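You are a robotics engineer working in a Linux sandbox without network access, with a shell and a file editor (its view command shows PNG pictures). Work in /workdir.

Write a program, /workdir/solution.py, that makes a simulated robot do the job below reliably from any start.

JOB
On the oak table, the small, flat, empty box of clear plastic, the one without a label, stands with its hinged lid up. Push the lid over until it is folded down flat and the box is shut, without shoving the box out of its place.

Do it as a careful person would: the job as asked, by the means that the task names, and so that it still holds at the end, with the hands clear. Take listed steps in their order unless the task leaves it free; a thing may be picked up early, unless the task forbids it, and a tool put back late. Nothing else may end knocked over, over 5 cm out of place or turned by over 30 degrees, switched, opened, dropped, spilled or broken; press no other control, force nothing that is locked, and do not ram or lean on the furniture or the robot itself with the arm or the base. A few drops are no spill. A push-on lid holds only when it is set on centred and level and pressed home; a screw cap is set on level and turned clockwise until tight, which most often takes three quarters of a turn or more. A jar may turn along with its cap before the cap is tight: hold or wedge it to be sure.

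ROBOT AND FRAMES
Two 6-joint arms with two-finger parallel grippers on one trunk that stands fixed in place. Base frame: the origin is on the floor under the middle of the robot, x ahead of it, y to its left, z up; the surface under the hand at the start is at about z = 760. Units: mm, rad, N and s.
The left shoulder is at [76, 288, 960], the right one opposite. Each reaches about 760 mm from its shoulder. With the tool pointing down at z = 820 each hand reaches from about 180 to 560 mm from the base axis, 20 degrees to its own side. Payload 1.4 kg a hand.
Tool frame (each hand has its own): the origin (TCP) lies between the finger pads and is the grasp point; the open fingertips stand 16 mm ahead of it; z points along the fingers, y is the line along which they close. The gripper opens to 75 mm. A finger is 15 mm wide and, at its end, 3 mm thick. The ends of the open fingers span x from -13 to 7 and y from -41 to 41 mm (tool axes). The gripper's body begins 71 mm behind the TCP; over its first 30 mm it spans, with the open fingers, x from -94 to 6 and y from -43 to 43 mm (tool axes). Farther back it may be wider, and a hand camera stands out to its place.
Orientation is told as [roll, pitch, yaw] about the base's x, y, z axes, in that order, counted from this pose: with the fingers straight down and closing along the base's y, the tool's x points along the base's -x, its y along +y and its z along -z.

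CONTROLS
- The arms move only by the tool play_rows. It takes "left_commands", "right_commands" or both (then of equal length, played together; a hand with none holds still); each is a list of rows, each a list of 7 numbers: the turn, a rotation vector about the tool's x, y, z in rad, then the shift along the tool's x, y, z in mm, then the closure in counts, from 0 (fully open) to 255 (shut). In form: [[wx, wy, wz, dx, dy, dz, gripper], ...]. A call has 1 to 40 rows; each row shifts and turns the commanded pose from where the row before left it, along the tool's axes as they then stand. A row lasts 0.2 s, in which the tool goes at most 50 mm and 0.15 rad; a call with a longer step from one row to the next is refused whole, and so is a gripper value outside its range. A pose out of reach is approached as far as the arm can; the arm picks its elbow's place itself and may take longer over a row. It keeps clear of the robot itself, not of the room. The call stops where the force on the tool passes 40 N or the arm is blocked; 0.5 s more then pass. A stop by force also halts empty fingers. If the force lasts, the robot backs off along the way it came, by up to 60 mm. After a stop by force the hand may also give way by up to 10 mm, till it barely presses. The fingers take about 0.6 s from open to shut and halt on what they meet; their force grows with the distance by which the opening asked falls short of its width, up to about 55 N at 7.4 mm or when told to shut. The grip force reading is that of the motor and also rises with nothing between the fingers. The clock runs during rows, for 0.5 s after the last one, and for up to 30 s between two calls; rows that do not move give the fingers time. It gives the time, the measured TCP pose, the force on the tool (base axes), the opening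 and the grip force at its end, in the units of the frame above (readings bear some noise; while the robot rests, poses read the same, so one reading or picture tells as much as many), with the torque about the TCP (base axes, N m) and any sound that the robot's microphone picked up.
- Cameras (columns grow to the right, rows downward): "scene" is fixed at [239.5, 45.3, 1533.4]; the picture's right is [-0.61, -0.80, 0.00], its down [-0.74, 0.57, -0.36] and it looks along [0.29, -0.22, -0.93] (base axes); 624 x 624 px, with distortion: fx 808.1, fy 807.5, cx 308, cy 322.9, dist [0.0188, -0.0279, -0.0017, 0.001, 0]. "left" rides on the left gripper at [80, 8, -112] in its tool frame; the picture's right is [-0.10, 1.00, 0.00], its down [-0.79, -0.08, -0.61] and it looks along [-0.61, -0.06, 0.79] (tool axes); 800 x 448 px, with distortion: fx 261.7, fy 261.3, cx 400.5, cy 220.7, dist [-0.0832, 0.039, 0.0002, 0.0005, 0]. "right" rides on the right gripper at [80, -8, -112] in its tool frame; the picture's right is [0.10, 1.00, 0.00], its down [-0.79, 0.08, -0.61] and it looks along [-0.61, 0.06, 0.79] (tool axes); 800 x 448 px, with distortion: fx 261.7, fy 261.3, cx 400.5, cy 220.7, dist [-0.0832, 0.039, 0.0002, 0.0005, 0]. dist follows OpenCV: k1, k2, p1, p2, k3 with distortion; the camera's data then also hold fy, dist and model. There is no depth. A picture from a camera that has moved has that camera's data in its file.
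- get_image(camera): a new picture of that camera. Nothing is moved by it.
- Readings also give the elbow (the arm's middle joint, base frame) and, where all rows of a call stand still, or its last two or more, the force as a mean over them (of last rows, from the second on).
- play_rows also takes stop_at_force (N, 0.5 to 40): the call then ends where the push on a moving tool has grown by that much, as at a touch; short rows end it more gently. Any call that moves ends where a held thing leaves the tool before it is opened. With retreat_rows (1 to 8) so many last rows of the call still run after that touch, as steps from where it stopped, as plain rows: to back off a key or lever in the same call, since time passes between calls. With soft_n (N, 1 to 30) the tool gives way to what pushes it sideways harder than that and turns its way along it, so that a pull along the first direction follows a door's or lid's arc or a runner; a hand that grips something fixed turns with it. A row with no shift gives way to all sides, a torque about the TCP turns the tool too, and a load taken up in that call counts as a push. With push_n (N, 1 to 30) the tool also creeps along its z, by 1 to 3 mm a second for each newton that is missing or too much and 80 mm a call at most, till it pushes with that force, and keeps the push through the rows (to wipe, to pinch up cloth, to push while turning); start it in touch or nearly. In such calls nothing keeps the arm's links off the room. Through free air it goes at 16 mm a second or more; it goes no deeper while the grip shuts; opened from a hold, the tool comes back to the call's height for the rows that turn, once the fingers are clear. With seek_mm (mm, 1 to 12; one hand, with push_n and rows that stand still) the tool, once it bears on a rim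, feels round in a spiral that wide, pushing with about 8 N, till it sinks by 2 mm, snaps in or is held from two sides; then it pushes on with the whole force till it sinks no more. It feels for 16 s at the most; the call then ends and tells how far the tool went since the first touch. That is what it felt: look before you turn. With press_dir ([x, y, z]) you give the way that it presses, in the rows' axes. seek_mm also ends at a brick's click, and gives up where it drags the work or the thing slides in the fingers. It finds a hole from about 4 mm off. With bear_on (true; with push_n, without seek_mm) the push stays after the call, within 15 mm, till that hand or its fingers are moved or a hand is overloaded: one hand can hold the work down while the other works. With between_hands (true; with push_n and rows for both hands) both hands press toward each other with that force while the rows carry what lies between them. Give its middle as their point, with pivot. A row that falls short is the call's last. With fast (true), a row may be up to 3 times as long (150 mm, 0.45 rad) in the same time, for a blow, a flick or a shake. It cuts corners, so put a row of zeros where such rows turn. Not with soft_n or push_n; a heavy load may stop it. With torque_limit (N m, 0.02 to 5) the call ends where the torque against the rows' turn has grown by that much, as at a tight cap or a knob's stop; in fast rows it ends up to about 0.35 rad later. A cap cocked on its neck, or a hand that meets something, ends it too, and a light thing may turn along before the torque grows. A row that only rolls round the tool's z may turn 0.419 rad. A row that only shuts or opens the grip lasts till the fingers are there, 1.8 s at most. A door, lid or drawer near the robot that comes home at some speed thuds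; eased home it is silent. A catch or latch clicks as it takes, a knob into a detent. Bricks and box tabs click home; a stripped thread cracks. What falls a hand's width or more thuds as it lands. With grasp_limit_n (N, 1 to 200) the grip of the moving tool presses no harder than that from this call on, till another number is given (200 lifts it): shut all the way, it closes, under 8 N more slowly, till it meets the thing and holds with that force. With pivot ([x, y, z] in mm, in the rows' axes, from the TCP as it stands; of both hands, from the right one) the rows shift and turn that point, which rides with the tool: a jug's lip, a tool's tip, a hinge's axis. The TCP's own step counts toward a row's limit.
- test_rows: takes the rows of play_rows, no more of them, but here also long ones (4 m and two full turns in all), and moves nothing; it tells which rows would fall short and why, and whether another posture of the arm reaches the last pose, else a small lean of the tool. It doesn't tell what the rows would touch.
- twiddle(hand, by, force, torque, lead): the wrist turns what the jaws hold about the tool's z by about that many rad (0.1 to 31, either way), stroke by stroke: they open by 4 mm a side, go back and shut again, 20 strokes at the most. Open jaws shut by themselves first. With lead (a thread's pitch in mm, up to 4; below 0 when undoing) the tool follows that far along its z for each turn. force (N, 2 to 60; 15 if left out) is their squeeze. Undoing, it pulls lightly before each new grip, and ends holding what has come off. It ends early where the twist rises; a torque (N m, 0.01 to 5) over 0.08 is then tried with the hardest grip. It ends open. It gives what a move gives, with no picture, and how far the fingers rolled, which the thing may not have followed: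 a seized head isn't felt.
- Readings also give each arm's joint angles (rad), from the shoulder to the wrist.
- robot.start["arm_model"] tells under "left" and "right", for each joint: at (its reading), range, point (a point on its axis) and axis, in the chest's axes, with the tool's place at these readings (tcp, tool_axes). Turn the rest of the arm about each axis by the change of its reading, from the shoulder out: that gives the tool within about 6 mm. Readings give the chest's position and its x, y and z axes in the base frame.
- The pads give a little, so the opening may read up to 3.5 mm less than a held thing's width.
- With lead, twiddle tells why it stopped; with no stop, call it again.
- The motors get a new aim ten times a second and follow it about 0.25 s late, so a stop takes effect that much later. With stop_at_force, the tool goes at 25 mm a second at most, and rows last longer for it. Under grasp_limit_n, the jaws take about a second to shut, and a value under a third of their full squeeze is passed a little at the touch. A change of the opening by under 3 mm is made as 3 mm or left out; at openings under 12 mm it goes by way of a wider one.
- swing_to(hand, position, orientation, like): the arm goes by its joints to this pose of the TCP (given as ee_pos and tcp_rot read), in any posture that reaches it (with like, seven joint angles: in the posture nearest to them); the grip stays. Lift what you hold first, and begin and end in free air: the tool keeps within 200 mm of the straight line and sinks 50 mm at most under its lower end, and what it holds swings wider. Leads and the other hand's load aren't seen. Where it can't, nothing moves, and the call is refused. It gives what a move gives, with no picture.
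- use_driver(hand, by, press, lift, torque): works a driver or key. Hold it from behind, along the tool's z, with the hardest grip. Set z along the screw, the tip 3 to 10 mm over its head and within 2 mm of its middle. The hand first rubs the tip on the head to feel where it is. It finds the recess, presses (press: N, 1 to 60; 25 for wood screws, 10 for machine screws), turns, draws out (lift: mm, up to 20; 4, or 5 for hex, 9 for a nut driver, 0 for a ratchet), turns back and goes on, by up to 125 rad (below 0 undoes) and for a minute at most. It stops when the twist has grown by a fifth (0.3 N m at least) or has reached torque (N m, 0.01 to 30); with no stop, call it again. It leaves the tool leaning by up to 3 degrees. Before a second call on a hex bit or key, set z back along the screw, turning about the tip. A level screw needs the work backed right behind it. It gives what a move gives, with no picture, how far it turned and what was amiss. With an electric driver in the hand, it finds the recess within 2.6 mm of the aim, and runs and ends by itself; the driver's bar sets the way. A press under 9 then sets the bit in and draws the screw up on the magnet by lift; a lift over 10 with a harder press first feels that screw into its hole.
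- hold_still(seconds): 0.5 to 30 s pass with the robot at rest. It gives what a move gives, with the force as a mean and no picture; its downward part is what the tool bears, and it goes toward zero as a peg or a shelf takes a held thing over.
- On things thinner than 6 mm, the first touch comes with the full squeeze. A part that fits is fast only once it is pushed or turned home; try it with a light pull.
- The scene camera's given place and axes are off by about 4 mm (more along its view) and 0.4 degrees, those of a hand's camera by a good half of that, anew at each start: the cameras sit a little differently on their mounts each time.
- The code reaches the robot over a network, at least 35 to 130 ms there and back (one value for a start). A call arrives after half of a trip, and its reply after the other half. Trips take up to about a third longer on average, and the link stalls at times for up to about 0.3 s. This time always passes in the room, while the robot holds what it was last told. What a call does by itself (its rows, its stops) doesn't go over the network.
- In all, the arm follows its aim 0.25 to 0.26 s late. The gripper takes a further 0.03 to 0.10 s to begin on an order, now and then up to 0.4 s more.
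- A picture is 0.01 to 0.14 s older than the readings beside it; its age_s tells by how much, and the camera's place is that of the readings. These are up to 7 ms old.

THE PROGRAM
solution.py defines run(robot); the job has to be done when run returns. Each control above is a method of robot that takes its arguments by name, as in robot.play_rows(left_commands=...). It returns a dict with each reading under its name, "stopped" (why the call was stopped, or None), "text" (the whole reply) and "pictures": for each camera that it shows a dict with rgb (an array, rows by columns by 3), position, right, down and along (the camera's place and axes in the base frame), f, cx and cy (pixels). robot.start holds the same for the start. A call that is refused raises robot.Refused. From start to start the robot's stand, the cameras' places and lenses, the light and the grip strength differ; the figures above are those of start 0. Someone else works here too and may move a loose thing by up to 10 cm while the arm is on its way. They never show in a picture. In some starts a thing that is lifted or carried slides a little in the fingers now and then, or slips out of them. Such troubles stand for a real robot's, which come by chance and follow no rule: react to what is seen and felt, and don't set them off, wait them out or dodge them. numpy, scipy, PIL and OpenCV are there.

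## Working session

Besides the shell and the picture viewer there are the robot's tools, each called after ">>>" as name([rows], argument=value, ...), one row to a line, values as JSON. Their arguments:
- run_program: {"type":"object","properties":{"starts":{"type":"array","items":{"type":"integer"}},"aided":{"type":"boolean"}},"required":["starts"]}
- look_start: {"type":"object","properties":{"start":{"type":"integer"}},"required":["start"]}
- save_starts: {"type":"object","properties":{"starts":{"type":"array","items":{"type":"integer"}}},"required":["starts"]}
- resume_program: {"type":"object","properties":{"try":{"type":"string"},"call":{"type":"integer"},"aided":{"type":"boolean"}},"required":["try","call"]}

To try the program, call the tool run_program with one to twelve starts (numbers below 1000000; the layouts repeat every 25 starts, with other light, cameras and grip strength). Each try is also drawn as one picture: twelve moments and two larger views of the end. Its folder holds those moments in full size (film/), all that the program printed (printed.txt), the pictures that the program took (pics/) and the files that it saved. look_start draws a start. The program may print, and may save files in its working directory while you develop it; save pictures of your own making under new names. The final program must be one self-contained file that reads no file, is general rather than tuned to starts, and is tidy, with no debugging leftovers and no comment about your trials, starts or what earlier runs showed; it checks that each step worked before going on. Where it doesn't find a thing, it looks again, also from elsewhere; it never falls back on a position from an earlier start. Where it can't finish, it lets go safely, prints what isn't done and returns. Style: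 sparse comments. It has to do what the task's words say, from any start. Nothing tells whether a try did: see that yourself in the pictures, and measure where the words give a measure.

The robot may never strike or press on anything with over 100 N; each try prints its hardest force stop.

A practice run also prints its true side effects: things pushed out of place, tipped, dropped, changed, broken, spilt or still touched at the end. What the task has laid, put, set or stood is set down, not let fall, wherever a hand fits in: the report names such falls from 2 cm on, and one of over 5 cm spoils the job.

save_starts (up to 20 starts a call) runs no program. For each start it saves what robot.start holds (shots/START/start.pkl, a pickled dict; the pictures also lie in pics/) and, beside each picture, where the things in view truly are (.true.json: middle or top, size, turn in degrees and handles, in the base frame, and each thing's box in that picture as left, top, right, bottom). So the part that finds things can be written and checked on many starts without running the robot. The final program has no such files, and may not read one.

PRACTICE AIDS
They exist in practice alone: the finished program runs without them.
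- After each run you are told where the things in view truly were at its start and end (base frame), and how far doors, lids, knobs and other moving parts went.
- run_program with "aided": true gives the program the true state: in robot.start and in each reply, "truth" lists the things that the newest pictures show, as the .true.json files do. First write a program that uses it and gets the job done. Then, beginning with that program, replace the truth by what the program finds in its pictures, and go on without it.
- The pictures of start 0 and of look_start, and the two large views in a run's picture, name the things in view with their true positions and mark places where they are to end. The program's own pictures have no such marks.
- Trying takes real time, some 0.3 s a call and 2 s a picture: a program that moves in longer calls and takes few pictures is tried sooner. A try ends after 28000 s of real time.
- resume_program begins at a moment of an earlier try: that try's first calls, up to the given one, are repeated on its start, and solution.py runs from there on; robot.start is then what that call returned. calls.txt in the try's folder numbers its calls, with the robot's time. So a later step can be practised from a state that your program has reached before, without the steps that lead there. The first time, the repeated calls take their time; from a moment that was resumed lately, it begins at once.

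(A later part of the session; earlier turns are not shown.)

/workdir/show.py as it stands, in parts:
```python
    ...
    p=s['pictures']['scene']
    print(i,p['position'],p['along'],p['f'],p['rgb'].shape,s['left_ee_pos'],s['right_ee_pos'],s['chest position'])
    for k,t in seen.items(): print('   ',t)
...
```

View /workdir/m1.png

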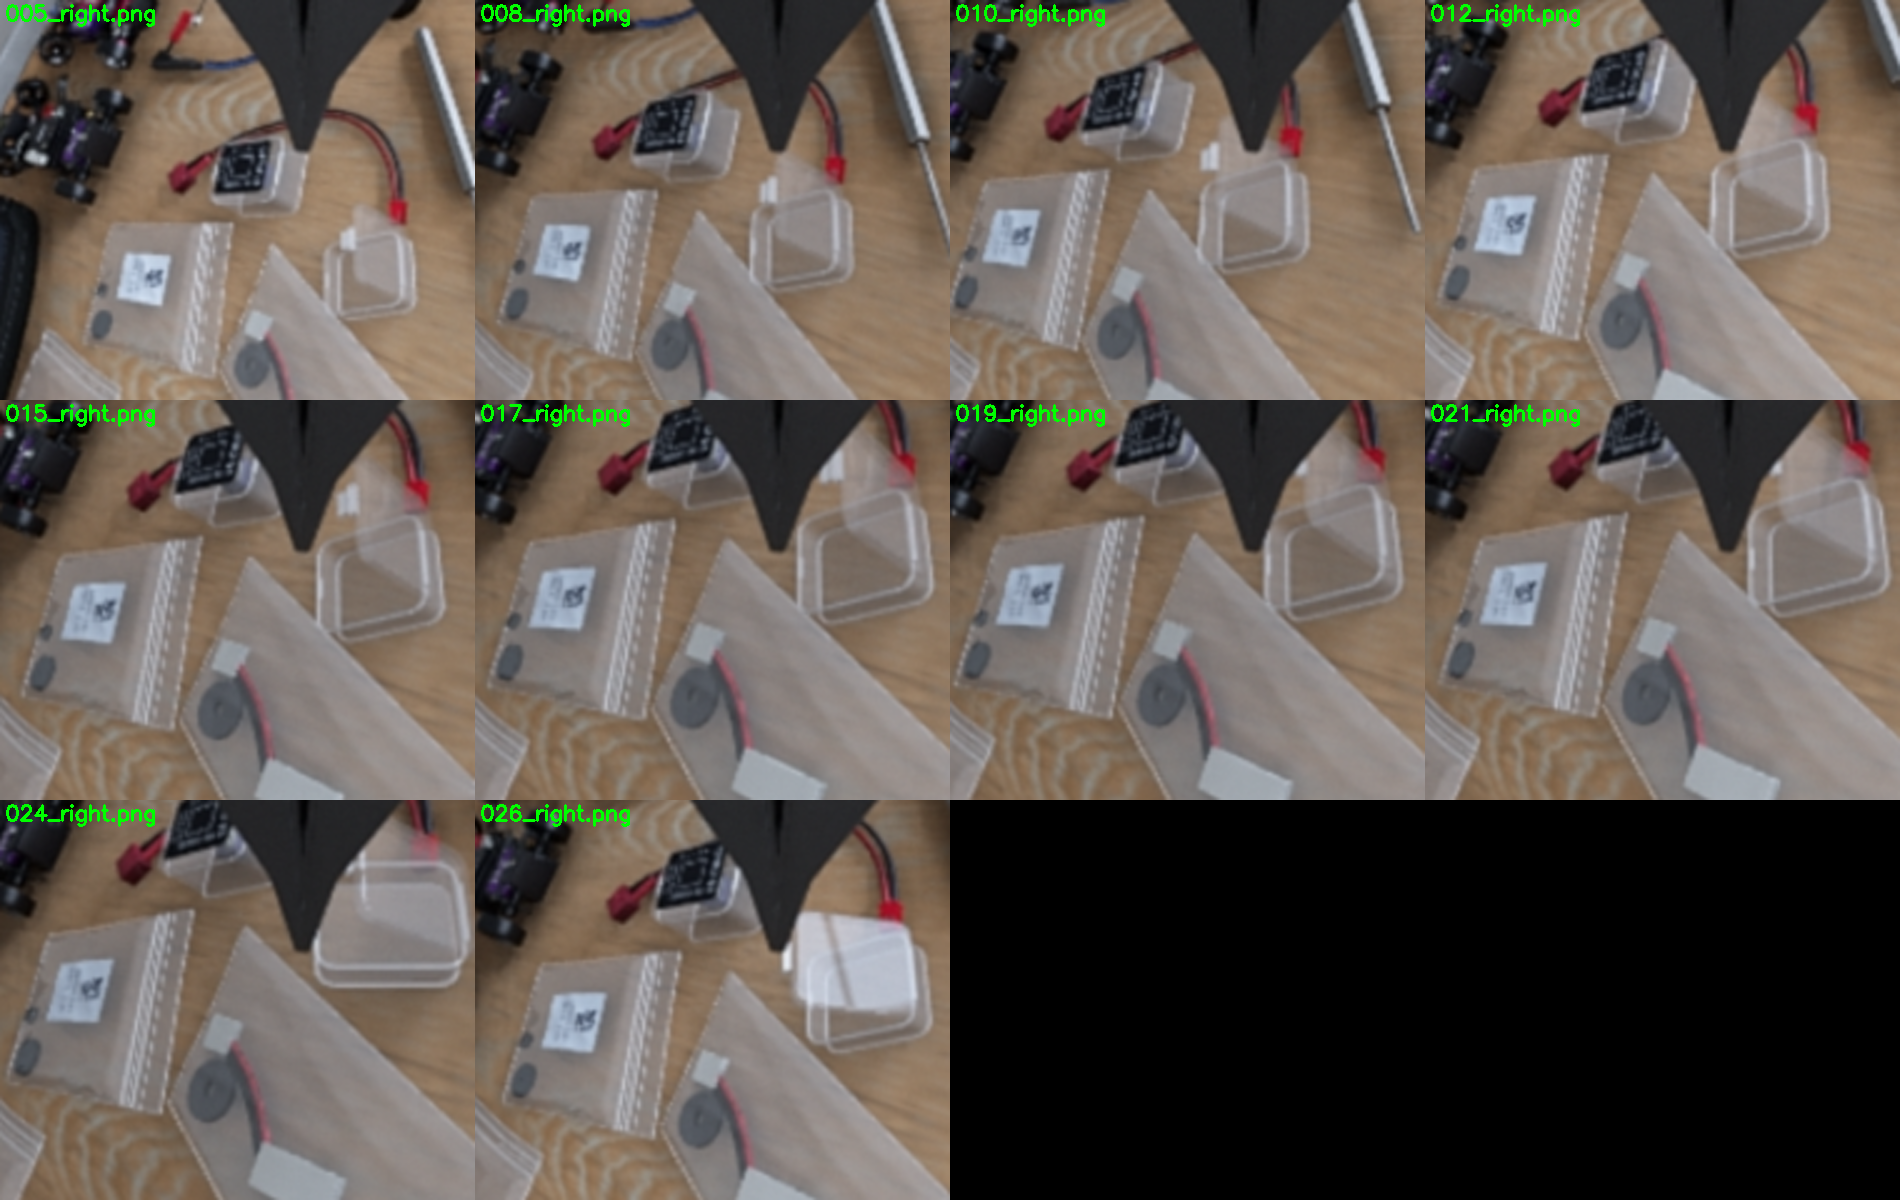

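View /workdir/m2.png

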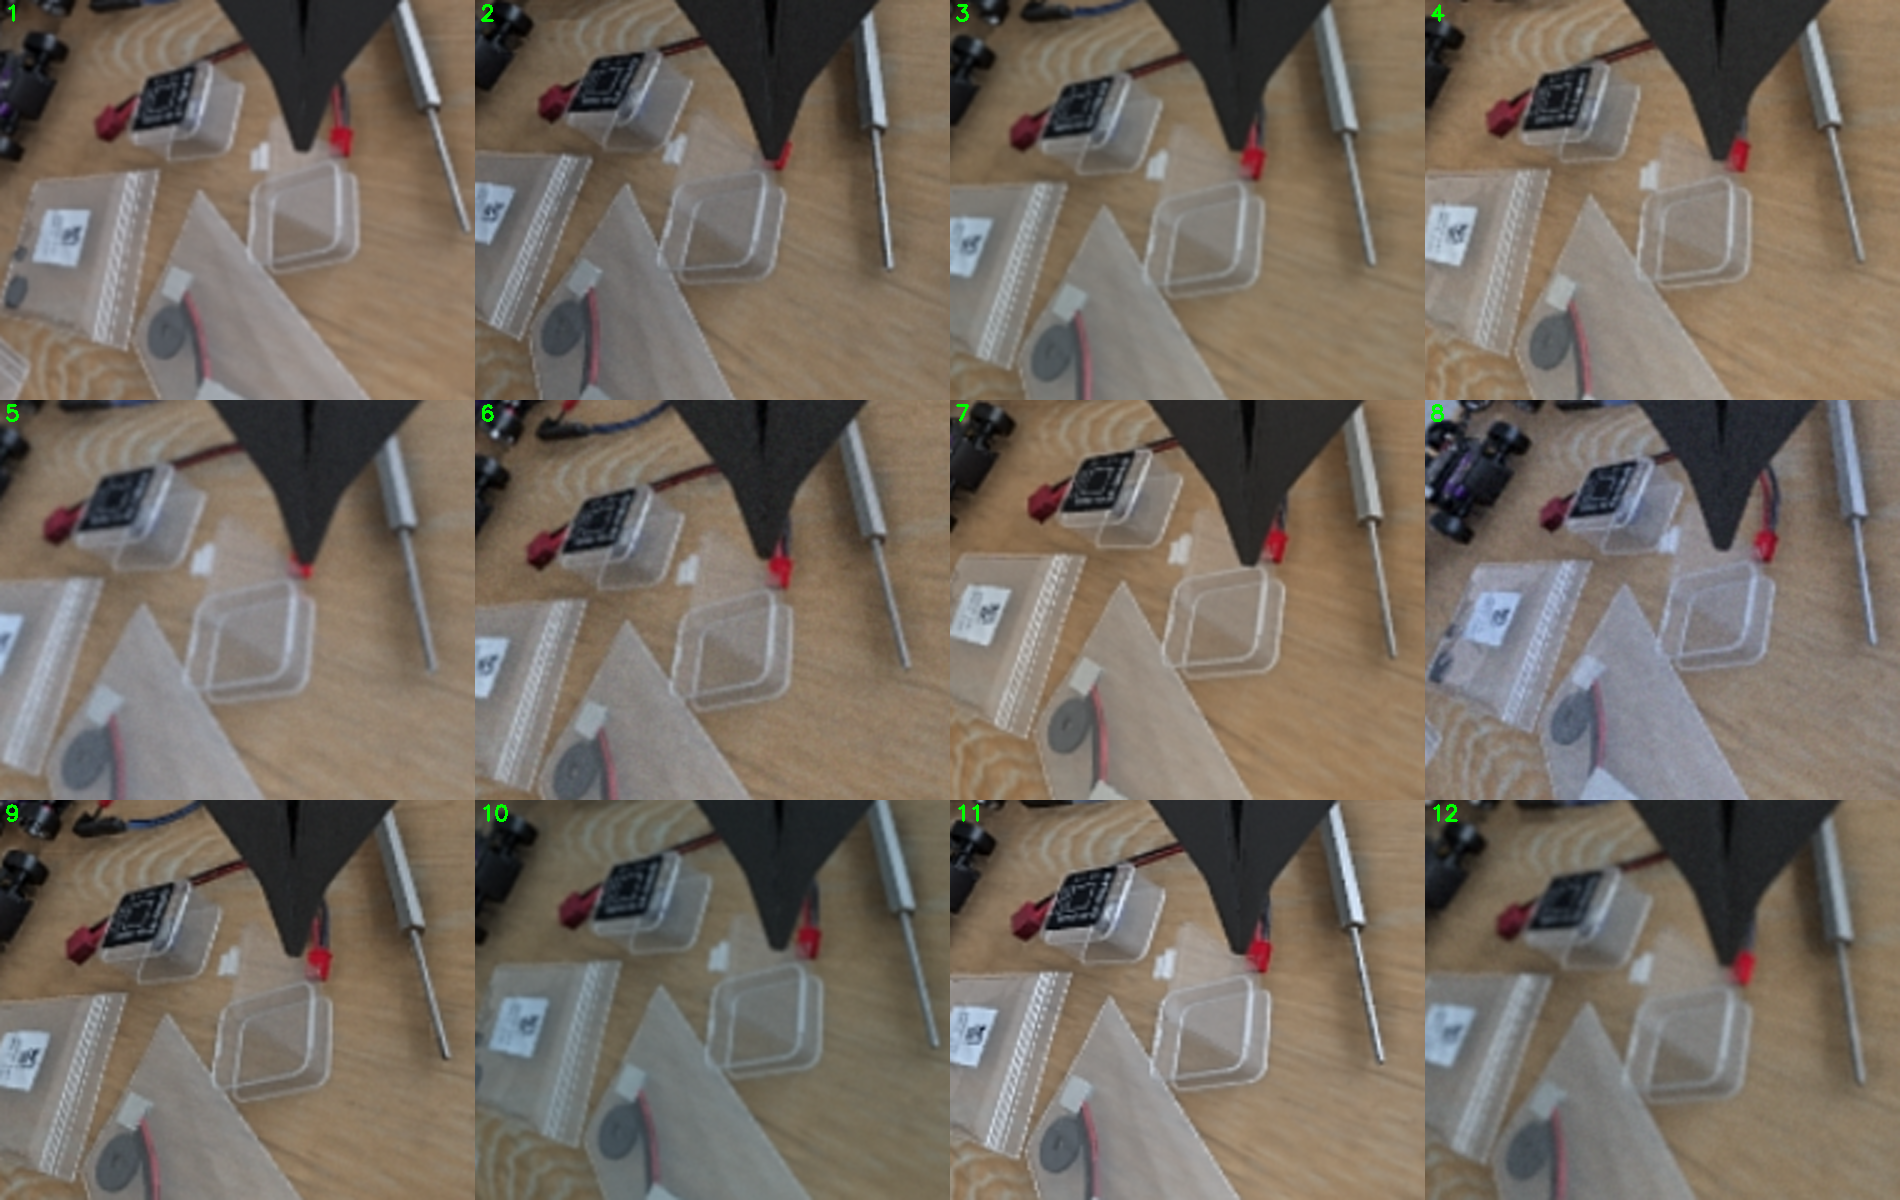

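```bash
cd /workdir; cat > vis.py <<'E'
import cv2
import numpy as np
from scipy.spatial.transform import Rotation

TABLE_Z = 760.0
LENGTH, WIDTH, CORNER = 34.0, 27.0, 4.5
FOOT, RIM = 0.5, 11.0


def unit(angle):
    return np.array([np.cos(angle), np.sin(angle), 0.0])


def outline(spacing, LENGTH=LENGTH, WIDTH=WIDTH, CORNER=CORNER):
    points, normals = [], []
    half = np.array([LENGTH / 2 - CORNER, WIDTH / 2 - CORNER, 0])
    for side in range(4):
        out, along = unit(side * np.pi / 2), unit((side + 1) * np.pi / 2)
        count = int(round((18,25)[side%2] / spacing))
        for s in np.linspace(-1, 1, count + 1):
            points.append(half * (out + s * along) + CORNER * out)
            normals.append(out)
        for s in (1 / 3, 2 / 3):
            normal = unit((side + s) * np.pi / 2)
            points.append(half * (out + along) + CORNER * normal)
            normals.append(normal)
    return np.array(points), np.array(normals)


def ridge_maps(image, reach, bins=12):
    maps = []
    for k in range(bins):
        dx, dy, _ = reach * unit(k * np.pi / bins)
        sides = [cv2.warpAffine(image, np.array([[1, 0, s * dx], [0, 1, s * dy]]), image.shape[::-1],
                                borderMode=cv2.BORDER_REPLICATE) for s in (-1, 1)]
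        rise = image - 0.75 * np.maximum(*sides) - 0.25 * np.minimum(*sides)
        maps.append(rise / (np.abs(rise) + 0.06))
    return np.array(maps)


class View:
    def __init__(self, picture):
        self.position = np.array(picture["position"], float)
        self.axes = np.array([picture["right"], picture["down"], picture["along"]], float)
        self.focal = np.array([picture["f"], picture.get("fy", picture["f"])])
        self.centre = np.array([picture["cx"], picture["cy"]])
        self.dist = np.array(picture.get("dist", np.zeros(5)), float)
        self.rgb = np.asarray(picture["rgb"])
        white = self.rgb.astype(np.float32) @ np.float32([0.0, 0.4, 0.6])
        self.light = np.log(cv2.GaussianBlur(white, (0, 0), 0.6) + 12)
        self.ridges = ridge_maps(self.light, 2.2)

    def project(self, points):
        q = (points - self.position) @ self.axes.T
        depth = np.maximum(q[..., 2], 1.0)
        x, y = np.clip(q[..., 0] / depth, -3, 3), np.clip(q[..., 1] / depth, -3, 3)
        k1, k2, p1, p2, k3 = self.dist
        r2 = x * x + y * y
        gain = 1 + r2 * (k1 + r2 * (k2 + r2 * k3))
        return self.centre + self.focal * np.stack(
            [x * gain + 2 * p1 * x * y + p2 * (r2 + 2 * x * x),
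             y * gain + 2 * p2 * x * y + p1 * (r2 + 2 * y * y)], -1)

    def sample(self, pixels):
        return cv2.remap(self.light, pixels.astype(np.float32), None, cv2.INTER_LINEAR)


def box_axes(pose):
    return Rotation.from_euler("zyx", pose[..., 3:6]).as_matrix()


def to_base(pose, points):
    return points @ np.swapaxes(box_axes(pose), -1, -2) + pose[..., None, :3]


def model(L=LENGTH,W=WIDTH,C=CORNER,F=FOOT,T=RIM):
    p, n = outline(1.5,L,W,C)
    t = np.cross(n, [0, 0, 1])
    return np.vstack([p + [0, 0, F], p + [0, 0, T]]), np.vstack([t, t])
MODEL=model()

def rim_score(view, poses, M=None):
    points, tangents = M or MODEL
    px = view.project(to_base(poses, points))
    way = view.project(to_base(poses, points + 0.1 * tangents)) - px
    across = 2.2 * way[..., ::-1] * [1, -1] / (np.linalg.norm(way, axis=-1, keepdims=True) + 1e-9)
    sides = view.sample(px + across), view.sample(px - across)
    rise = view.sample(px) - 0.75 * np.maximum(*sides) - 0.25 * np.minimum(*sides)
    return (rise / (np.abs(rise) + 0.06)).mean(-1)


def refine(view, pose, spread, rounds=22, count=160):
    rng = np.random.default_rng(0)
    ray = pose[:3] - view.position
    ray /= abs(ray[2])
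    basis = np.diag(np.array(spread, float))
    basis[2, :3] = spread[2] * ray
    mean, cov = np.zeros(6), np.eye(6)
    for _ in range(rounds):
        tries = rng.multivariate_normal(mean, cov, count)
        merit = rim_score(view, pose + tries @ basis) - 0.002 * (tries ** 2).sum(1)
        best = tries[np.argsort(-merit)[:count // 8]]
        cov = 0.3 * cov + 0.7 * (best - mean).T @ (best - mean) / len(best)
        mean = best.mean(0)
    pose = pose + mean @ basis
    return pose, float(rim_score(view, pose[None])[0])


def candidates(view, middle, reach, heights, yaws, count):
    points, normals = outline(3.0)
    found = []
    for z in heights:
        xs, ys = (np.arange(m - r, m + r) for m, r in zip(middle, reach))
        grid = np.stack(np.meshgrid(xs, ys, [z]), -1)[:, :, 0]
        maps = sum(np.array([cv2.GaussianBlur(np.maximum(m, 0), (0, 0), 0.8) for m in
                             ridge_maps(view.sample(view.project(grid + [0, 0, h])), 2.2)]) for h in (FOOT, RIM))
        pad=22
        rows, cols = np.array(maps.shape[1:]) - 2 * pad
        votes = np.zeros((len(yaws), rows, cols), np.float32)
        for vote, yaw in zip(votes, yaws):
            turn = Rotation.from_euler("z", yaw)
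            for (x, y, _), (nx, ny, _) in zip(np.rint(turn.apply(points) + pad).astype(int), turn.apply(normals)):
                vote += maps[round(np.arctan2(ny, nx) / np.pi * len(maps)) % len(maps), y:y + rows, x:x + cols]
        top = votes.max(0)
        for _ in range(count):
            row, col = np.unravel_index(top.argmax(), top.shape)
            found.append((top[row, col]/len(points)/2, np.array([xs[col + pad], ys[row + pad], z, yaws[votes[:, row, col].argmax()], 0, 0])))
            cv2.circle(top, (int(col), int(row)), 6, 0, -1)
    found.sort(key=lambda f: -f[0])
    return found[:count]
E
cat > t1.py <<'E'
from vis import *
import pickle,json,time
np.set_printoptions(precision=2,suppress=True,linewidth=200)
for i in range(40):
    s=pickle.load(open(f'shots/{i}/start.pkl','rb'))
    t=[t for t in json.load(open(f'shots/{i}/pics/000_scene.true.json'))['things'] if t['name']=='flat parts box lid'][0]
    t0=time.time()
    v=View(s['pictures']['scene'])
    c=candidates(v,(500,0),(270,400),[760],np.radians(np.arange(0,180,5)),6)
    t1=time.time()
    r=[refine(v,p,[1,1,0,.05,0,0],8,80) for _,p in c]
    tr=np.array(t['pivot'])[:2]+[17,8]
    print(i,r[0][0][:2]-tr,round(np.degrees(r[0][0][3]),1),' '.join('%s%.2f/%.2f'%('*' if np.linalg.norm(p[:2]-tr)<20 else '',a,b[1]) for (a,p),b in zip(c,r)),round(t1-t0,1),round(time.time()-t1,1))
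E
python3 t1.py
```

```text
0 [ 84.78 -32.86] 14.1 0.43/0.46 0.36/0.33 0.35/-0.03 0.35/0.23 0.34/0.25 0.33/0.35 0.7 0.1
1 [-6.1  -2.19] 24.4 *0.46/0.65 0.43/0.48 0.42/-0.02 0.35/0.26 0.35/0.26 0.30/0.09 0.7 0.2
2 [-147.77  -11.51] 148.7 0.34/0.25 0.32/0.23 0.27/0.36 0.27/0.23 0.25/0.29 0.25/0.23 0.7 0.1
3 [-4.99 -3.  ] 24.1 *0.42/0.56 0.42/0.48 0.41/-0.02 0.34/0.32 0.33/0.44 0.33/0.38 0.6 0.1
4 [ 71.72 -29.43] 14.3 0.48/0.43 0.37/0.27 0.37/0.28 *0.36/0.38 0.35/0.28 0.34/0.09 0.6 0.1
5 [ 75.6  -20.98] 14.2 0.47/0.52 *0.47/0.68 0.41/-0.10 0.36/0.32 0.35/0.21 0.34/0.28 0.6 0.1
6 [ 81.7  -36.32] 12.8 0.44/0.37 0.40/-0.09 *0.38/0.50 0.33/0.29 0.33/0.06 0.32/0.15 0.6 0.1
7 [ 73.46 -22.89] 13.7 0.43/0.51 *0.39/0.52 0.35/0.33 0.35/0.25 0.34/0.29 0.34/0.25 0.9 0.2
8 [ 76.56 -38.39] 13.4 0.43/0.41 0.37/-0.05 0.37/0.33 0.34/0.30 0.34/0.30 0.34/0.25 0.9 0.2
9 [1.65 4.99] 23.6 *0.52/0.73 0.44/0.40 0.37/-0.14 0.34/0.16 0.32/0.34 0.31/0.35 0.5 0.1
10 [ 80.04 -28.86] 13.8 0.42/0.48 0.40/0.51 *0.40/0.62 0.35/-0.06 0.35/0.23 0.33/0.30 0.5 0.1
11 [ 7.61 -6.52] 24.5 *0.45/0.53 0.39/0.25 0.36/0.32 0.36/-0.11 0.35/0.21 0.33/0.31 0.6 0.1
12 [-263.9  -130.43] 126.5 0.44/0.36 *0.39/0.57 0.34/0.29 0.34/0.23 0.34/0.24 0.32/0.23 0.6 0.1
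13 [-260.18 -178.82] 1.5 0.45/0.55 0.44/0.35 0.43/0.50 0.40/0.25 0.39/0.28 0.38/0.22 0.6 0.1
14 [ 74.76 -34.06] 14.2 0.43/0.39 0.38/-0.00 0.33/0.34 0.32/0.33 0.32/0.23 0.31/0.24 0.5 0.1
15 [ 82.72 -22.13] 14.9 0.40/0.35 0.39/-0.06 0.34/0.21 0.33/0.29 0.32/0.16 0.31/0.27 0.6 0.1
16 [ 76.19 -22.44] 14.8 0.43/0.34 0.42/0.32 0.41/0.28 0.41/0.32 0.39/0.21 0.38/0.26 0.6 0.1
17 [ 78.69 -22.33] 13.3 0.44/0.54 0.40/0.53 *0.39/0.58 0.36/-0.01 0.33/0.22 0.32/0.30 0.6 0.1
18 [ 69.96 -23.62] 13.7 0.47/0.53 *0.46/0.66 0.41/-0.05 0.39/0.40 0.37/0.15 0.36/0.29 0.9 0.2
19 [ 87.98 -18.83] 13.7 0.39/0.37 0.38/0.35 0.36/-0.04 0.32/0.24 0.30/0.24 0.30/-0.05 0.6 0.1
20 [ 87.17 -19.28] 13.7 0.39/0.37 0.34/-0.06 0.33/0.30 0.32/0.28 0.31/0.21 0.31/0.10 0.6 0.1
21 [ 76.41 -24.92] 14.1 0.45/0.56 0.43/0.56 *0.38/0.59 0.37/0.21 0.37/-0.03 0.36/0.23 0.6 0.1
22 [ 92.71 -25.6 ] 13.9 0.37/0.31 0.35/0.31 0.34/-0.09 0.32/0.16 0.31/0.27 0.31/0.25 0.5 0.1
23 [ 75.01 -23.05] 13.3 0.45/0.38 *0.40/0.58 0.39/-0.08 0.34/0.09 0.34/0.35 0.33/0.11 0.5 0.1
24 [ 74.01 -32.05] 14.3 0.48/0.62 *0.41/0.56 0.40/-0.03 0.38/0.45 0.36/0.34 0.36/0.38 0.7 0.1
25 [ 89.24 -29.17] 14.8 0.42/0.40 0.39/0.08 0.37/0.32 *0.35/0.47 0.34/0.29 0.32/0.22 0.6 0.1
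26 [ 80.25 -35.53] 13.9 0.46/0.58 0.42/0.54 *0.39/0.60 0.36/0.32 0.35/-0.07 0.35/0.24 0.5 0.1
27 [ 80.63 -32.28] 14.1 0.40/0.36 0.40/-0.01 0.35/0.31 0.35/0.34 0.34/0.25 0.33/0.35 0.6 0.2
28 [ 76.33 -33.47] 13.3 0.40/0.38 0.37/0.28 0.35/0.31 0.35/0.25 0.34/0.28 0.33/-0.08 1.0 0.2
29 [-146.1   -28.65] 95.9 0.33/0.09 0.31/0.21 0.25/0.17 0.25/0.36 0.23/0.27 0.23/0.25 1.1 0.2
30 [ 81.03 -22.84] 14.0 0.46/0.59 0.42/0.58 *0.41/0.65 0.36/-0.06 0.34/0.26 0.33/0.34 0.8 0.2
31 [ 87.31 -34.37] 13.9 0.38/0.37 0.34/-0.06 0.32/0.23 0.32/0.15 0.31/0.09 0.31/0.20 0.8 0.2
32 [ 77.36 -28.27] 13.3 0.46/0.49 0.40/0.47 0.39/0.32 0.39/0.30 0.38/0.36 0.38/0.24 0.7 0.1
33 [ 80.87 -31.3 ] 13.3 0.45/0.46 0.42/0.45 *0.39/0.59 0.35/-0.04 0.34/0.23 0.31/0.22 0.6 0.1
34 [ 77.   -29.46] 14.9 0.41/0.42 0.37/0.32 0.36/0.20 0.35/-0.10 0.35/0.30 0.33/0.26 0.6 0.1
35 [ 78.97 -27.45] 14.1 0.46/0.47 0.40/0.00 0.39/0.49 0.37/0.31 0.37/0.43 0.35/0.28 0.7 0.2
36 [ 79.09 -27.75] 14.0 0.41/0.42 0.37/0.31 0.35/0.31 0.35/-0.04 0.33/0.27 0.32/0.23 0.7 0.1
37 [ 89.72 -28.78] 14.5 0.46/0.45 0.41/0.15 0.36/0.34 0.35/0.26 0.35/0.34 0.34/0.31 0.6 0.1
38 [-130.63  -28.36] 96.1 0.34/0.13 0.33/0.26 0.28/0.35 0.26/0.14 0.25/0.23 *0.24/0.32 0.8 0.1
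39 [ 84.7  -29.08] 13.3 0.38/0.35 0.37/0.24 0.36/-0.01 0.34/0.30 0.31/0.28 0.30/0.23 0.7 0.1
```

```bash
cd /workdir; cat > t2.py <<'E'
from vis import *
import pickle,json,time
from scipy.optimize import minimize
np.set_printoptions(precision=2,suppress=True,linewidth=200)
res=[]
for i in range(40):
    s=pickle.load(open(f'shots/{i}/start.pkl','rb'))
    t=[t for t in json.load(open(f'shots/{i}/pics/000_scene.true.json'))['things'] if t['name']=='flat parts box lid'][0]
    v=View(s['pictures']['scene'])
    tr=np.array(t['pivot'])[:2]+[17,8]
    c=candidates(v,tr,(42,42),[760],np.radians([24]),3)
    p,sc=max((refine(v,p,[1,1,0,.05,0,0],8,80) for _,p in c),key=lambda a:a[1])
    f=lambda x:-rim_score(v,(p+[x[0],x[1],0,x[2]/20,0,0])[None],model(34+x[3],27+x[4],4.5+x[5],.5,11+x[6]))[0]
    r=minimize(f,np.zeros(7),method='Nelder-Mead',options=dict(initial_simplex=np.vstack([np.zeros(7),np.eye(7)*.5]),xatol=.02))
    res.append([*(r.x[3:]+[34,27,4.5,11]),sc,-r.fun,*(p[:2]-tr)])
print(np.median(res,0),np.std(res,0))
res=[]
for i in range(1,13):
  L=pickle.load(open(f'runs/004_start{i}/log.pkl','rb'))
  for k in (1,2,3,4,10):
    v=View(L[k]['pictures']['right'])
    t=[t for t in L[k]['truth'] if t['name']=='flat parts box lid'][0]
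    tr=np.array(t['pivot'])[:2]+[17,8]
    c=candidates(v,tr,(60,60),range(740,781,8),np.radians([14,19,24,29,34]),5)
    p,sc=max((refine(v,p,[1.5,1.5,5,.06,.06,.06]) for _,p in c),key=lambda a:a[1])
    f=lambda x:-rim_score(v,(p+x[:6]*[1,1,1,.05,.05,.05])[None],model(34,27+x[6],4.5+x[7],.5,11+x[8]))[0]
    r=minimize(f,np.zeros(9),method='Nelder-Mead',options=dict(initial_simplex=np.vstack([np.zeros(9),np.eye(9)*.5]),xatol=.01,adaptive=True))
    print(i,k,p[:3]-[*tr,760],np.degrees(p[3:]),round(sc,2),r.x[6:]+[27,4.5,11],round(-r.fun,2))
    res.append(r.x[6:]+[27,4.5,11])
print(np.median(res,0),np.std(res,0))
E
python3 t2.py
```

```text
[34.05 27.85  5.69  6.72  0.41  0.6  -0.28 -0.87] [0.67 0.85 1.91 4.3  0.14 0.13 4.74 5.49]
1 1 [-1.06 -3.54 -8.54] [26.33  0.77 -0.78] 0.38 [27.93  4.5  10.11] 0.41
1 2 [ 0.17 -2.59 -8.15] [26.8   0.55 -1.62] 0.47 [28.15  5.76 10.36] 0.51
1 3 [ 1.21 -2.35 -8.35] [26.99  0.37 -1.83] 0.54 [28.02  5.22 10.39] 0.56
1 4 [ 2.5  -4.17 -7.81] [26.56 -0.01 -1.72] 0.57 [27.94  4.64 10.54] 0.59
1 10 [ 3.73 -6.44 -6.36] [25.89  0.12 -2.  ] 0.5 [27.83  4.66 10.61] 0.52
2 1 [ 2.93  5.07 13.89] [20.91 -0.77  2.73] 0.5 [27.61  5.67 10.2 ] 0.52
2 2 [ 2.43  3.5  13.23] [19.86 -0.83  3.65] 0.51 [27.8   5.55 10.42] 0.54
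2 3 [ 2.37  2.49 12.86] [19.99 -0.75  2.95] 0.53 [28.05  5.98 10.39] 0.56
2 4 [ 1.38  3.55 12.11] [20.82 -1.12  3.08] 0.57 [27.92  4.99 10.55] 0.59
2 10 [ 1.74  4.43 13.42] [22.39 -1.56  2.6 ] 0.6 [27.6   5.18 10.56] 0.61
3 1 [4.31 0.38 5.6 ] [23.85 -0.97 -0.12] 0.48 [27.95  5.75 10.22] 0.51
3 2 [4.63 0.38 3.72] [24.58 -1.83 -0.82] 0.56 [27.91  4.83 10.41] 0.58
3 3 [4.24 0.61 3.63] [24.48 -1.95 -1.03] 0.57 [27.96  5.11 10.44] 0.59
3 4 [3.86 0.51 3.93] [24.18 -1.78 -1.12] 0.59 [28.27  5.53 10.39] 0.61
3 10 [ 3.56 -0.04  5.55] [23.9  -2.04 -1.13] 0.6 [27.44  4.49 10.49] 0.61
4 1 [-0.45  5.87  2.7 ] [24.83 -1.7  -1.44] 0.47 [27.42  4.61 10.35] 0.49
4 2 [-1.24  5.51  3.08] [24.76 -0.75 -1.06] 0.56 [27.65  4.81 10.36] 0.58
4 3 [-1.85  6.75  2.19] [24.17 -1.24 -1.05] 0.59 [27.59  4.62 10.42] 0.6
4 4 [-0.89  5.89  1.97] [24.97 -1.71 -1.26] 0.61 [27.87  5.15 10.25] 0.63
4 10 [-0.48  4.44  2.76] [23.84 -2.29 -1.37] 0.62 [27.65  5.11 10.51] 0.63
5 1 [-7.63 10.44 13.78] [24.49 -0.9   3.1 ] 0.41 [27.9   6.37 10.23] 0.44
5 2 [-6.93  8.59 11.07] [25.28 -2.11  2.22] 0.51 [28.07  5.64 10.28] 0.53
5 3 [-7.9   7.11 11.47] [24.83 -1.51  2.2 ] 0.55 [27.81  5.3  10.34] 0.57
5 4 [-8.46  7.02 10.67] [24.65 -1.77  2.02] 0.56 [27.76  4.75 10.49] 0.58
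5 10 [-7.32  6.48 11.22] [24.49 -2.62  2.43] 0.55 [27.73  5.73 10.32] 0.56
6 1 [-1.8   7.82  9.39] [26.57 -0.94  0.61] 0.5 [27.95  6.01 10.37] 0.53
6 2 [0.11 6.39 6.01] [26.81 -2.16  0.39] 0.59 [27.92  5.02 10.4 ] 0.61
6 3 [-0.89  5.88  6.26] [27.13 -1.88  0.  ] 0.59 [27.95  4.83 10.36] 0.61
6 4 [-0.63  5.01  6.49] [26.1  -1.82  0.06] 0.6 [27.83  4.51 10.41] 0.62
6 10 [0.78 2.91 6.6 ] [26.67 -2.77  0.08] 0.61 [27.55  4.96 10.69] 0.62
7 1 [-1.96  7.45 11.05] [22.36  0.7   3.09] 0.53 [27.95  6.33  9.87] 0.56
7 2 [0.72 4.09 8.41] [22.37 -0.58  2.22] 0.6 [27.98  5.11 10.16] 0.62
7 3 [0.13 3.84 8.11] [21.99 -0.52  2.05] 0.64 [27.64  4.98 10.35] 0.66
7 4 [0.66 2.53 8.25] [21.79 -0.71  1.87] 0.62 [27.35  4.87 10.53] 0.64
7 10 [0.78 4.12 8.76] [22.3  -1.34  1.87] 0.66 [27.52  4.36 10.38] 0.67
8 1 [-2.22 -1.52 -3.26] [21.05  3.39  2.24] 0.5 [28.1   5.48 10.65] 0.53
8 2 [ 2.29 -3.16 -5.67] [21.31  2.14  1.85] 0.59 [28.05  5.53 10.38] 0.61
8 3 [ 3.22 -4.08 -5.18] [21.07  2.56  1.78] 0.58 [27.93  4.99 10.5 ] 0.6
8 4 [ 3.05 -3.52 -4.45] [21.2   2.58  1.74] 0.61 [28.24  5.19 10.37] 0.62
8 10 [ 2.4  -3.7  -3.69] [21.69  2.09  1.51] 0.6 [28.09  4.66 10.29] 0.63
9 1 [-0.78  1.89  4.45] [26.52 -0.65  0.4 ] 0.52 [27.64  5.1  10.56] 0.54
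9 2 [0.47 0.38 2.49] [26.85 -1.99 -0.31] 0.6 [28.2   5.02 10.39] 0.62
9 3 [-1.56 -0.37  3.63] [26.62 -1.04 -0.38] 0.61 [27.68  4.63 10.5 ] 0.62
9 4 [-1.3  -0.48  3.13] [26.43 -1.66 -0.52] 0.63 [28.06  4.95 10.44] 0.64
9 10 [ 0.79 -2.15  3.58] [26.54 -2.31 -0.34] 0.64 [27.35  4.59 10.51] 0.65
10 1 [-4.43 -0.38  2.41] [23.33 -0.55 -0.93] 0.44 [27.55  4.84 10.29] 0.46
10 2 [-5.05  0.03  3.21] [24.1   0.32 -0.64] 0.53 [27.85  4.98 10.34] 0.55
10 3 [-3.78 -0.07  1.68] [24.68 -0.36 -0.75] 0.59 [27.84  5.33 10.45] 0.61
10 4 [-3.69 -0.75  2.87] [24.13  0.03 -0.67] 0.62 [27.94  5.41 10.34] 0.64
10 10 [-4.26 -0.89  3.66] [23.74 -0.85 -0.67] 0.61 [27.44  4.92 10.64] 0.62
11 1 [3.62 4.66 8.73] [24.46 -1.47 -0.18] 0.53 [27.61  5.78 10.35] 0.56
11 2 [3.9  4.26 6.99] [24.72 -2.22 -0.24] 0.57 [28.01  5.75 10.16] 0.6
11 3 [3.3  4.15 6.91] [23.67 -1.94 -0.13] 0.6 [27.75  4.7  10.47] 0.62
11 4 [3.63 4.12 6.28] [24.3  -2.68 -0.76] 0.61 [28.14  5.1  10.35] 0.64
11 10 [2.59 4.14 8.08] [24.34 -2.35 -0.88] 0.65 [27.38  5.1  10.3 ] 0.66
12 1 [-0.87  3.12  9.36] [21.05 -0.85  1.33] 0.38 [28.16  5.54  9.89] 0.42
12 2 [0.16 2.11 7.07] [20.53 -1.53  0.56] 0.44 [28.12  6.73 10.14] 0.47
12 3 [-1.62  2.95  7.27] [20.45 -1.33  0.  ] 0.47 [28.34  6.38 10.22] 0.51
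12 4 [-2.26  4.7   6.8 ] [21.06 -1.84  0.15] 0.5 [28.07  4.79 10.51] 0.52
12 10 [-2.    5.06  7.69] [21.7  -2.62 -0.  ] 0.52 [28.01  6.63 10.7 ] 0.54
[27.91  5.1  10.39] [0.24 0.56 0.16]
```

```bash
cd /workdir; sed -i 's/^LENGTH, WIDTH, CORNER = .*/LENGTH, WIDTH, CORNER = 34.0, 27.7, 5.0/; s/^FOOT, RIM = .*/FOOT, RIM = 0.5, 10.4/' vis.py; cat > t3.py <<'E'
from vis import *
import pickle,json,time
from scipy.optimize import minimize
np.set_printoptions(precision=2,suppress=True,linewidth=200)
D=[]
for i in range(1,13):
  L=pickle.load(open(f'runs/004_start{i}/log.pkl','rb'))
  for k in range(1,11):
    v=View(L[k]['pictures']['right'])
    t=[t for t in L[k]['truth'] if t['name']=='flat parts box lid'][0]
    tr=np.array(t['pivot'])[:2]+[17,8]
    if k==1: c=[p for _,p in candidates(v,tr,(60,60),range(740,781,8),np.radians([14,19,24,29,34]),5)]
    else: c=[p]
    p,sc=max((refine(v,p,[1.5,1.5,3,.04,.04,.04]) for p in c),key=lambda a:a[1])
    D.append((i,k,L[k]['pictures']['right'],p,sc,t['now']))
pickle.dump(D,open('fits.pkl','wb'))
print([(d[0],d[1],round(d[4],2)) for d in D if d[4]<.45])
E
python3 t3.py; cat > t4.py <<'E'
from vis import *
import pickle
from scipy.optimize import minimize
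np.set_printoptions(precision=2,suppress=True,linewidth=200)
D=[d for d in pickle.load(open('fits.pkl','rb')) if d[0]!=1]
V=[View(d[2]) for d in D]
def lidpt(a,P,H=(-18,0,11)):
    a=np.radians(a); M=np.array([[np.cos(a),0,np.sin(a)],[0,1,0],[-np.sin(a),0,np.cos(a)]])
    return P@M+H
rows=[]
for sel in (lambda d:d[1]==1,lambda d:d[1]==3,lambda d:45<d[5]<65,lambda d:15<d[5]<35,lambda d:d[5]<1 and d[1]<10,lambda d:d[5]<1 and d[1]==10):
  row=[]
  for off in (-2,0,2):
    g=np.stack(np.meshgrid(np.arange(-8,48,.125),np.arange(-18,18,.125),[off]),-1)[:,:,0]
    ims=[v.sample(v.project(to_base(d[3],lidpt(d[5],g).reshape(-1,3)).reshape(g.shape))) for d,v in zip(D,V) if sel(d)]
    m=np.median([i-np.median(i) for i in ims],0); m=np.clip(110+m*250,0,255).astype(np.uint8)
    for x in range(0,50,5): m[:6,(x+8)*8]=255
    row.append(m)
  rows.append(np.hstack(row))
cv2.imwrite('m1.png',np.vstack(rows))
out=[]
for d in D:
    if d[1]==9:
        out.append(cv2.resize(d[2]['rgb'][165:235,370:430,::-1],None,fx=5,fy=5,interpolation=cv2.INTER_NEAREST))
out.append(out[0])
cv2.imwrite('m2.png',np.clip(np.vstack([np.hstack(out[:6]),np.hstack(out[6:])])*1.6,0,255).astype(np.uint8))
E
python3 t4.py
```

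```text
[(1, 1, 0.41), (1, 9, 0.03), (1, 10, 0.22), (5, 1, 0.43), (5, 5, 0.43), (12, 1, 0.41), (12, 5, 0.44)]
```

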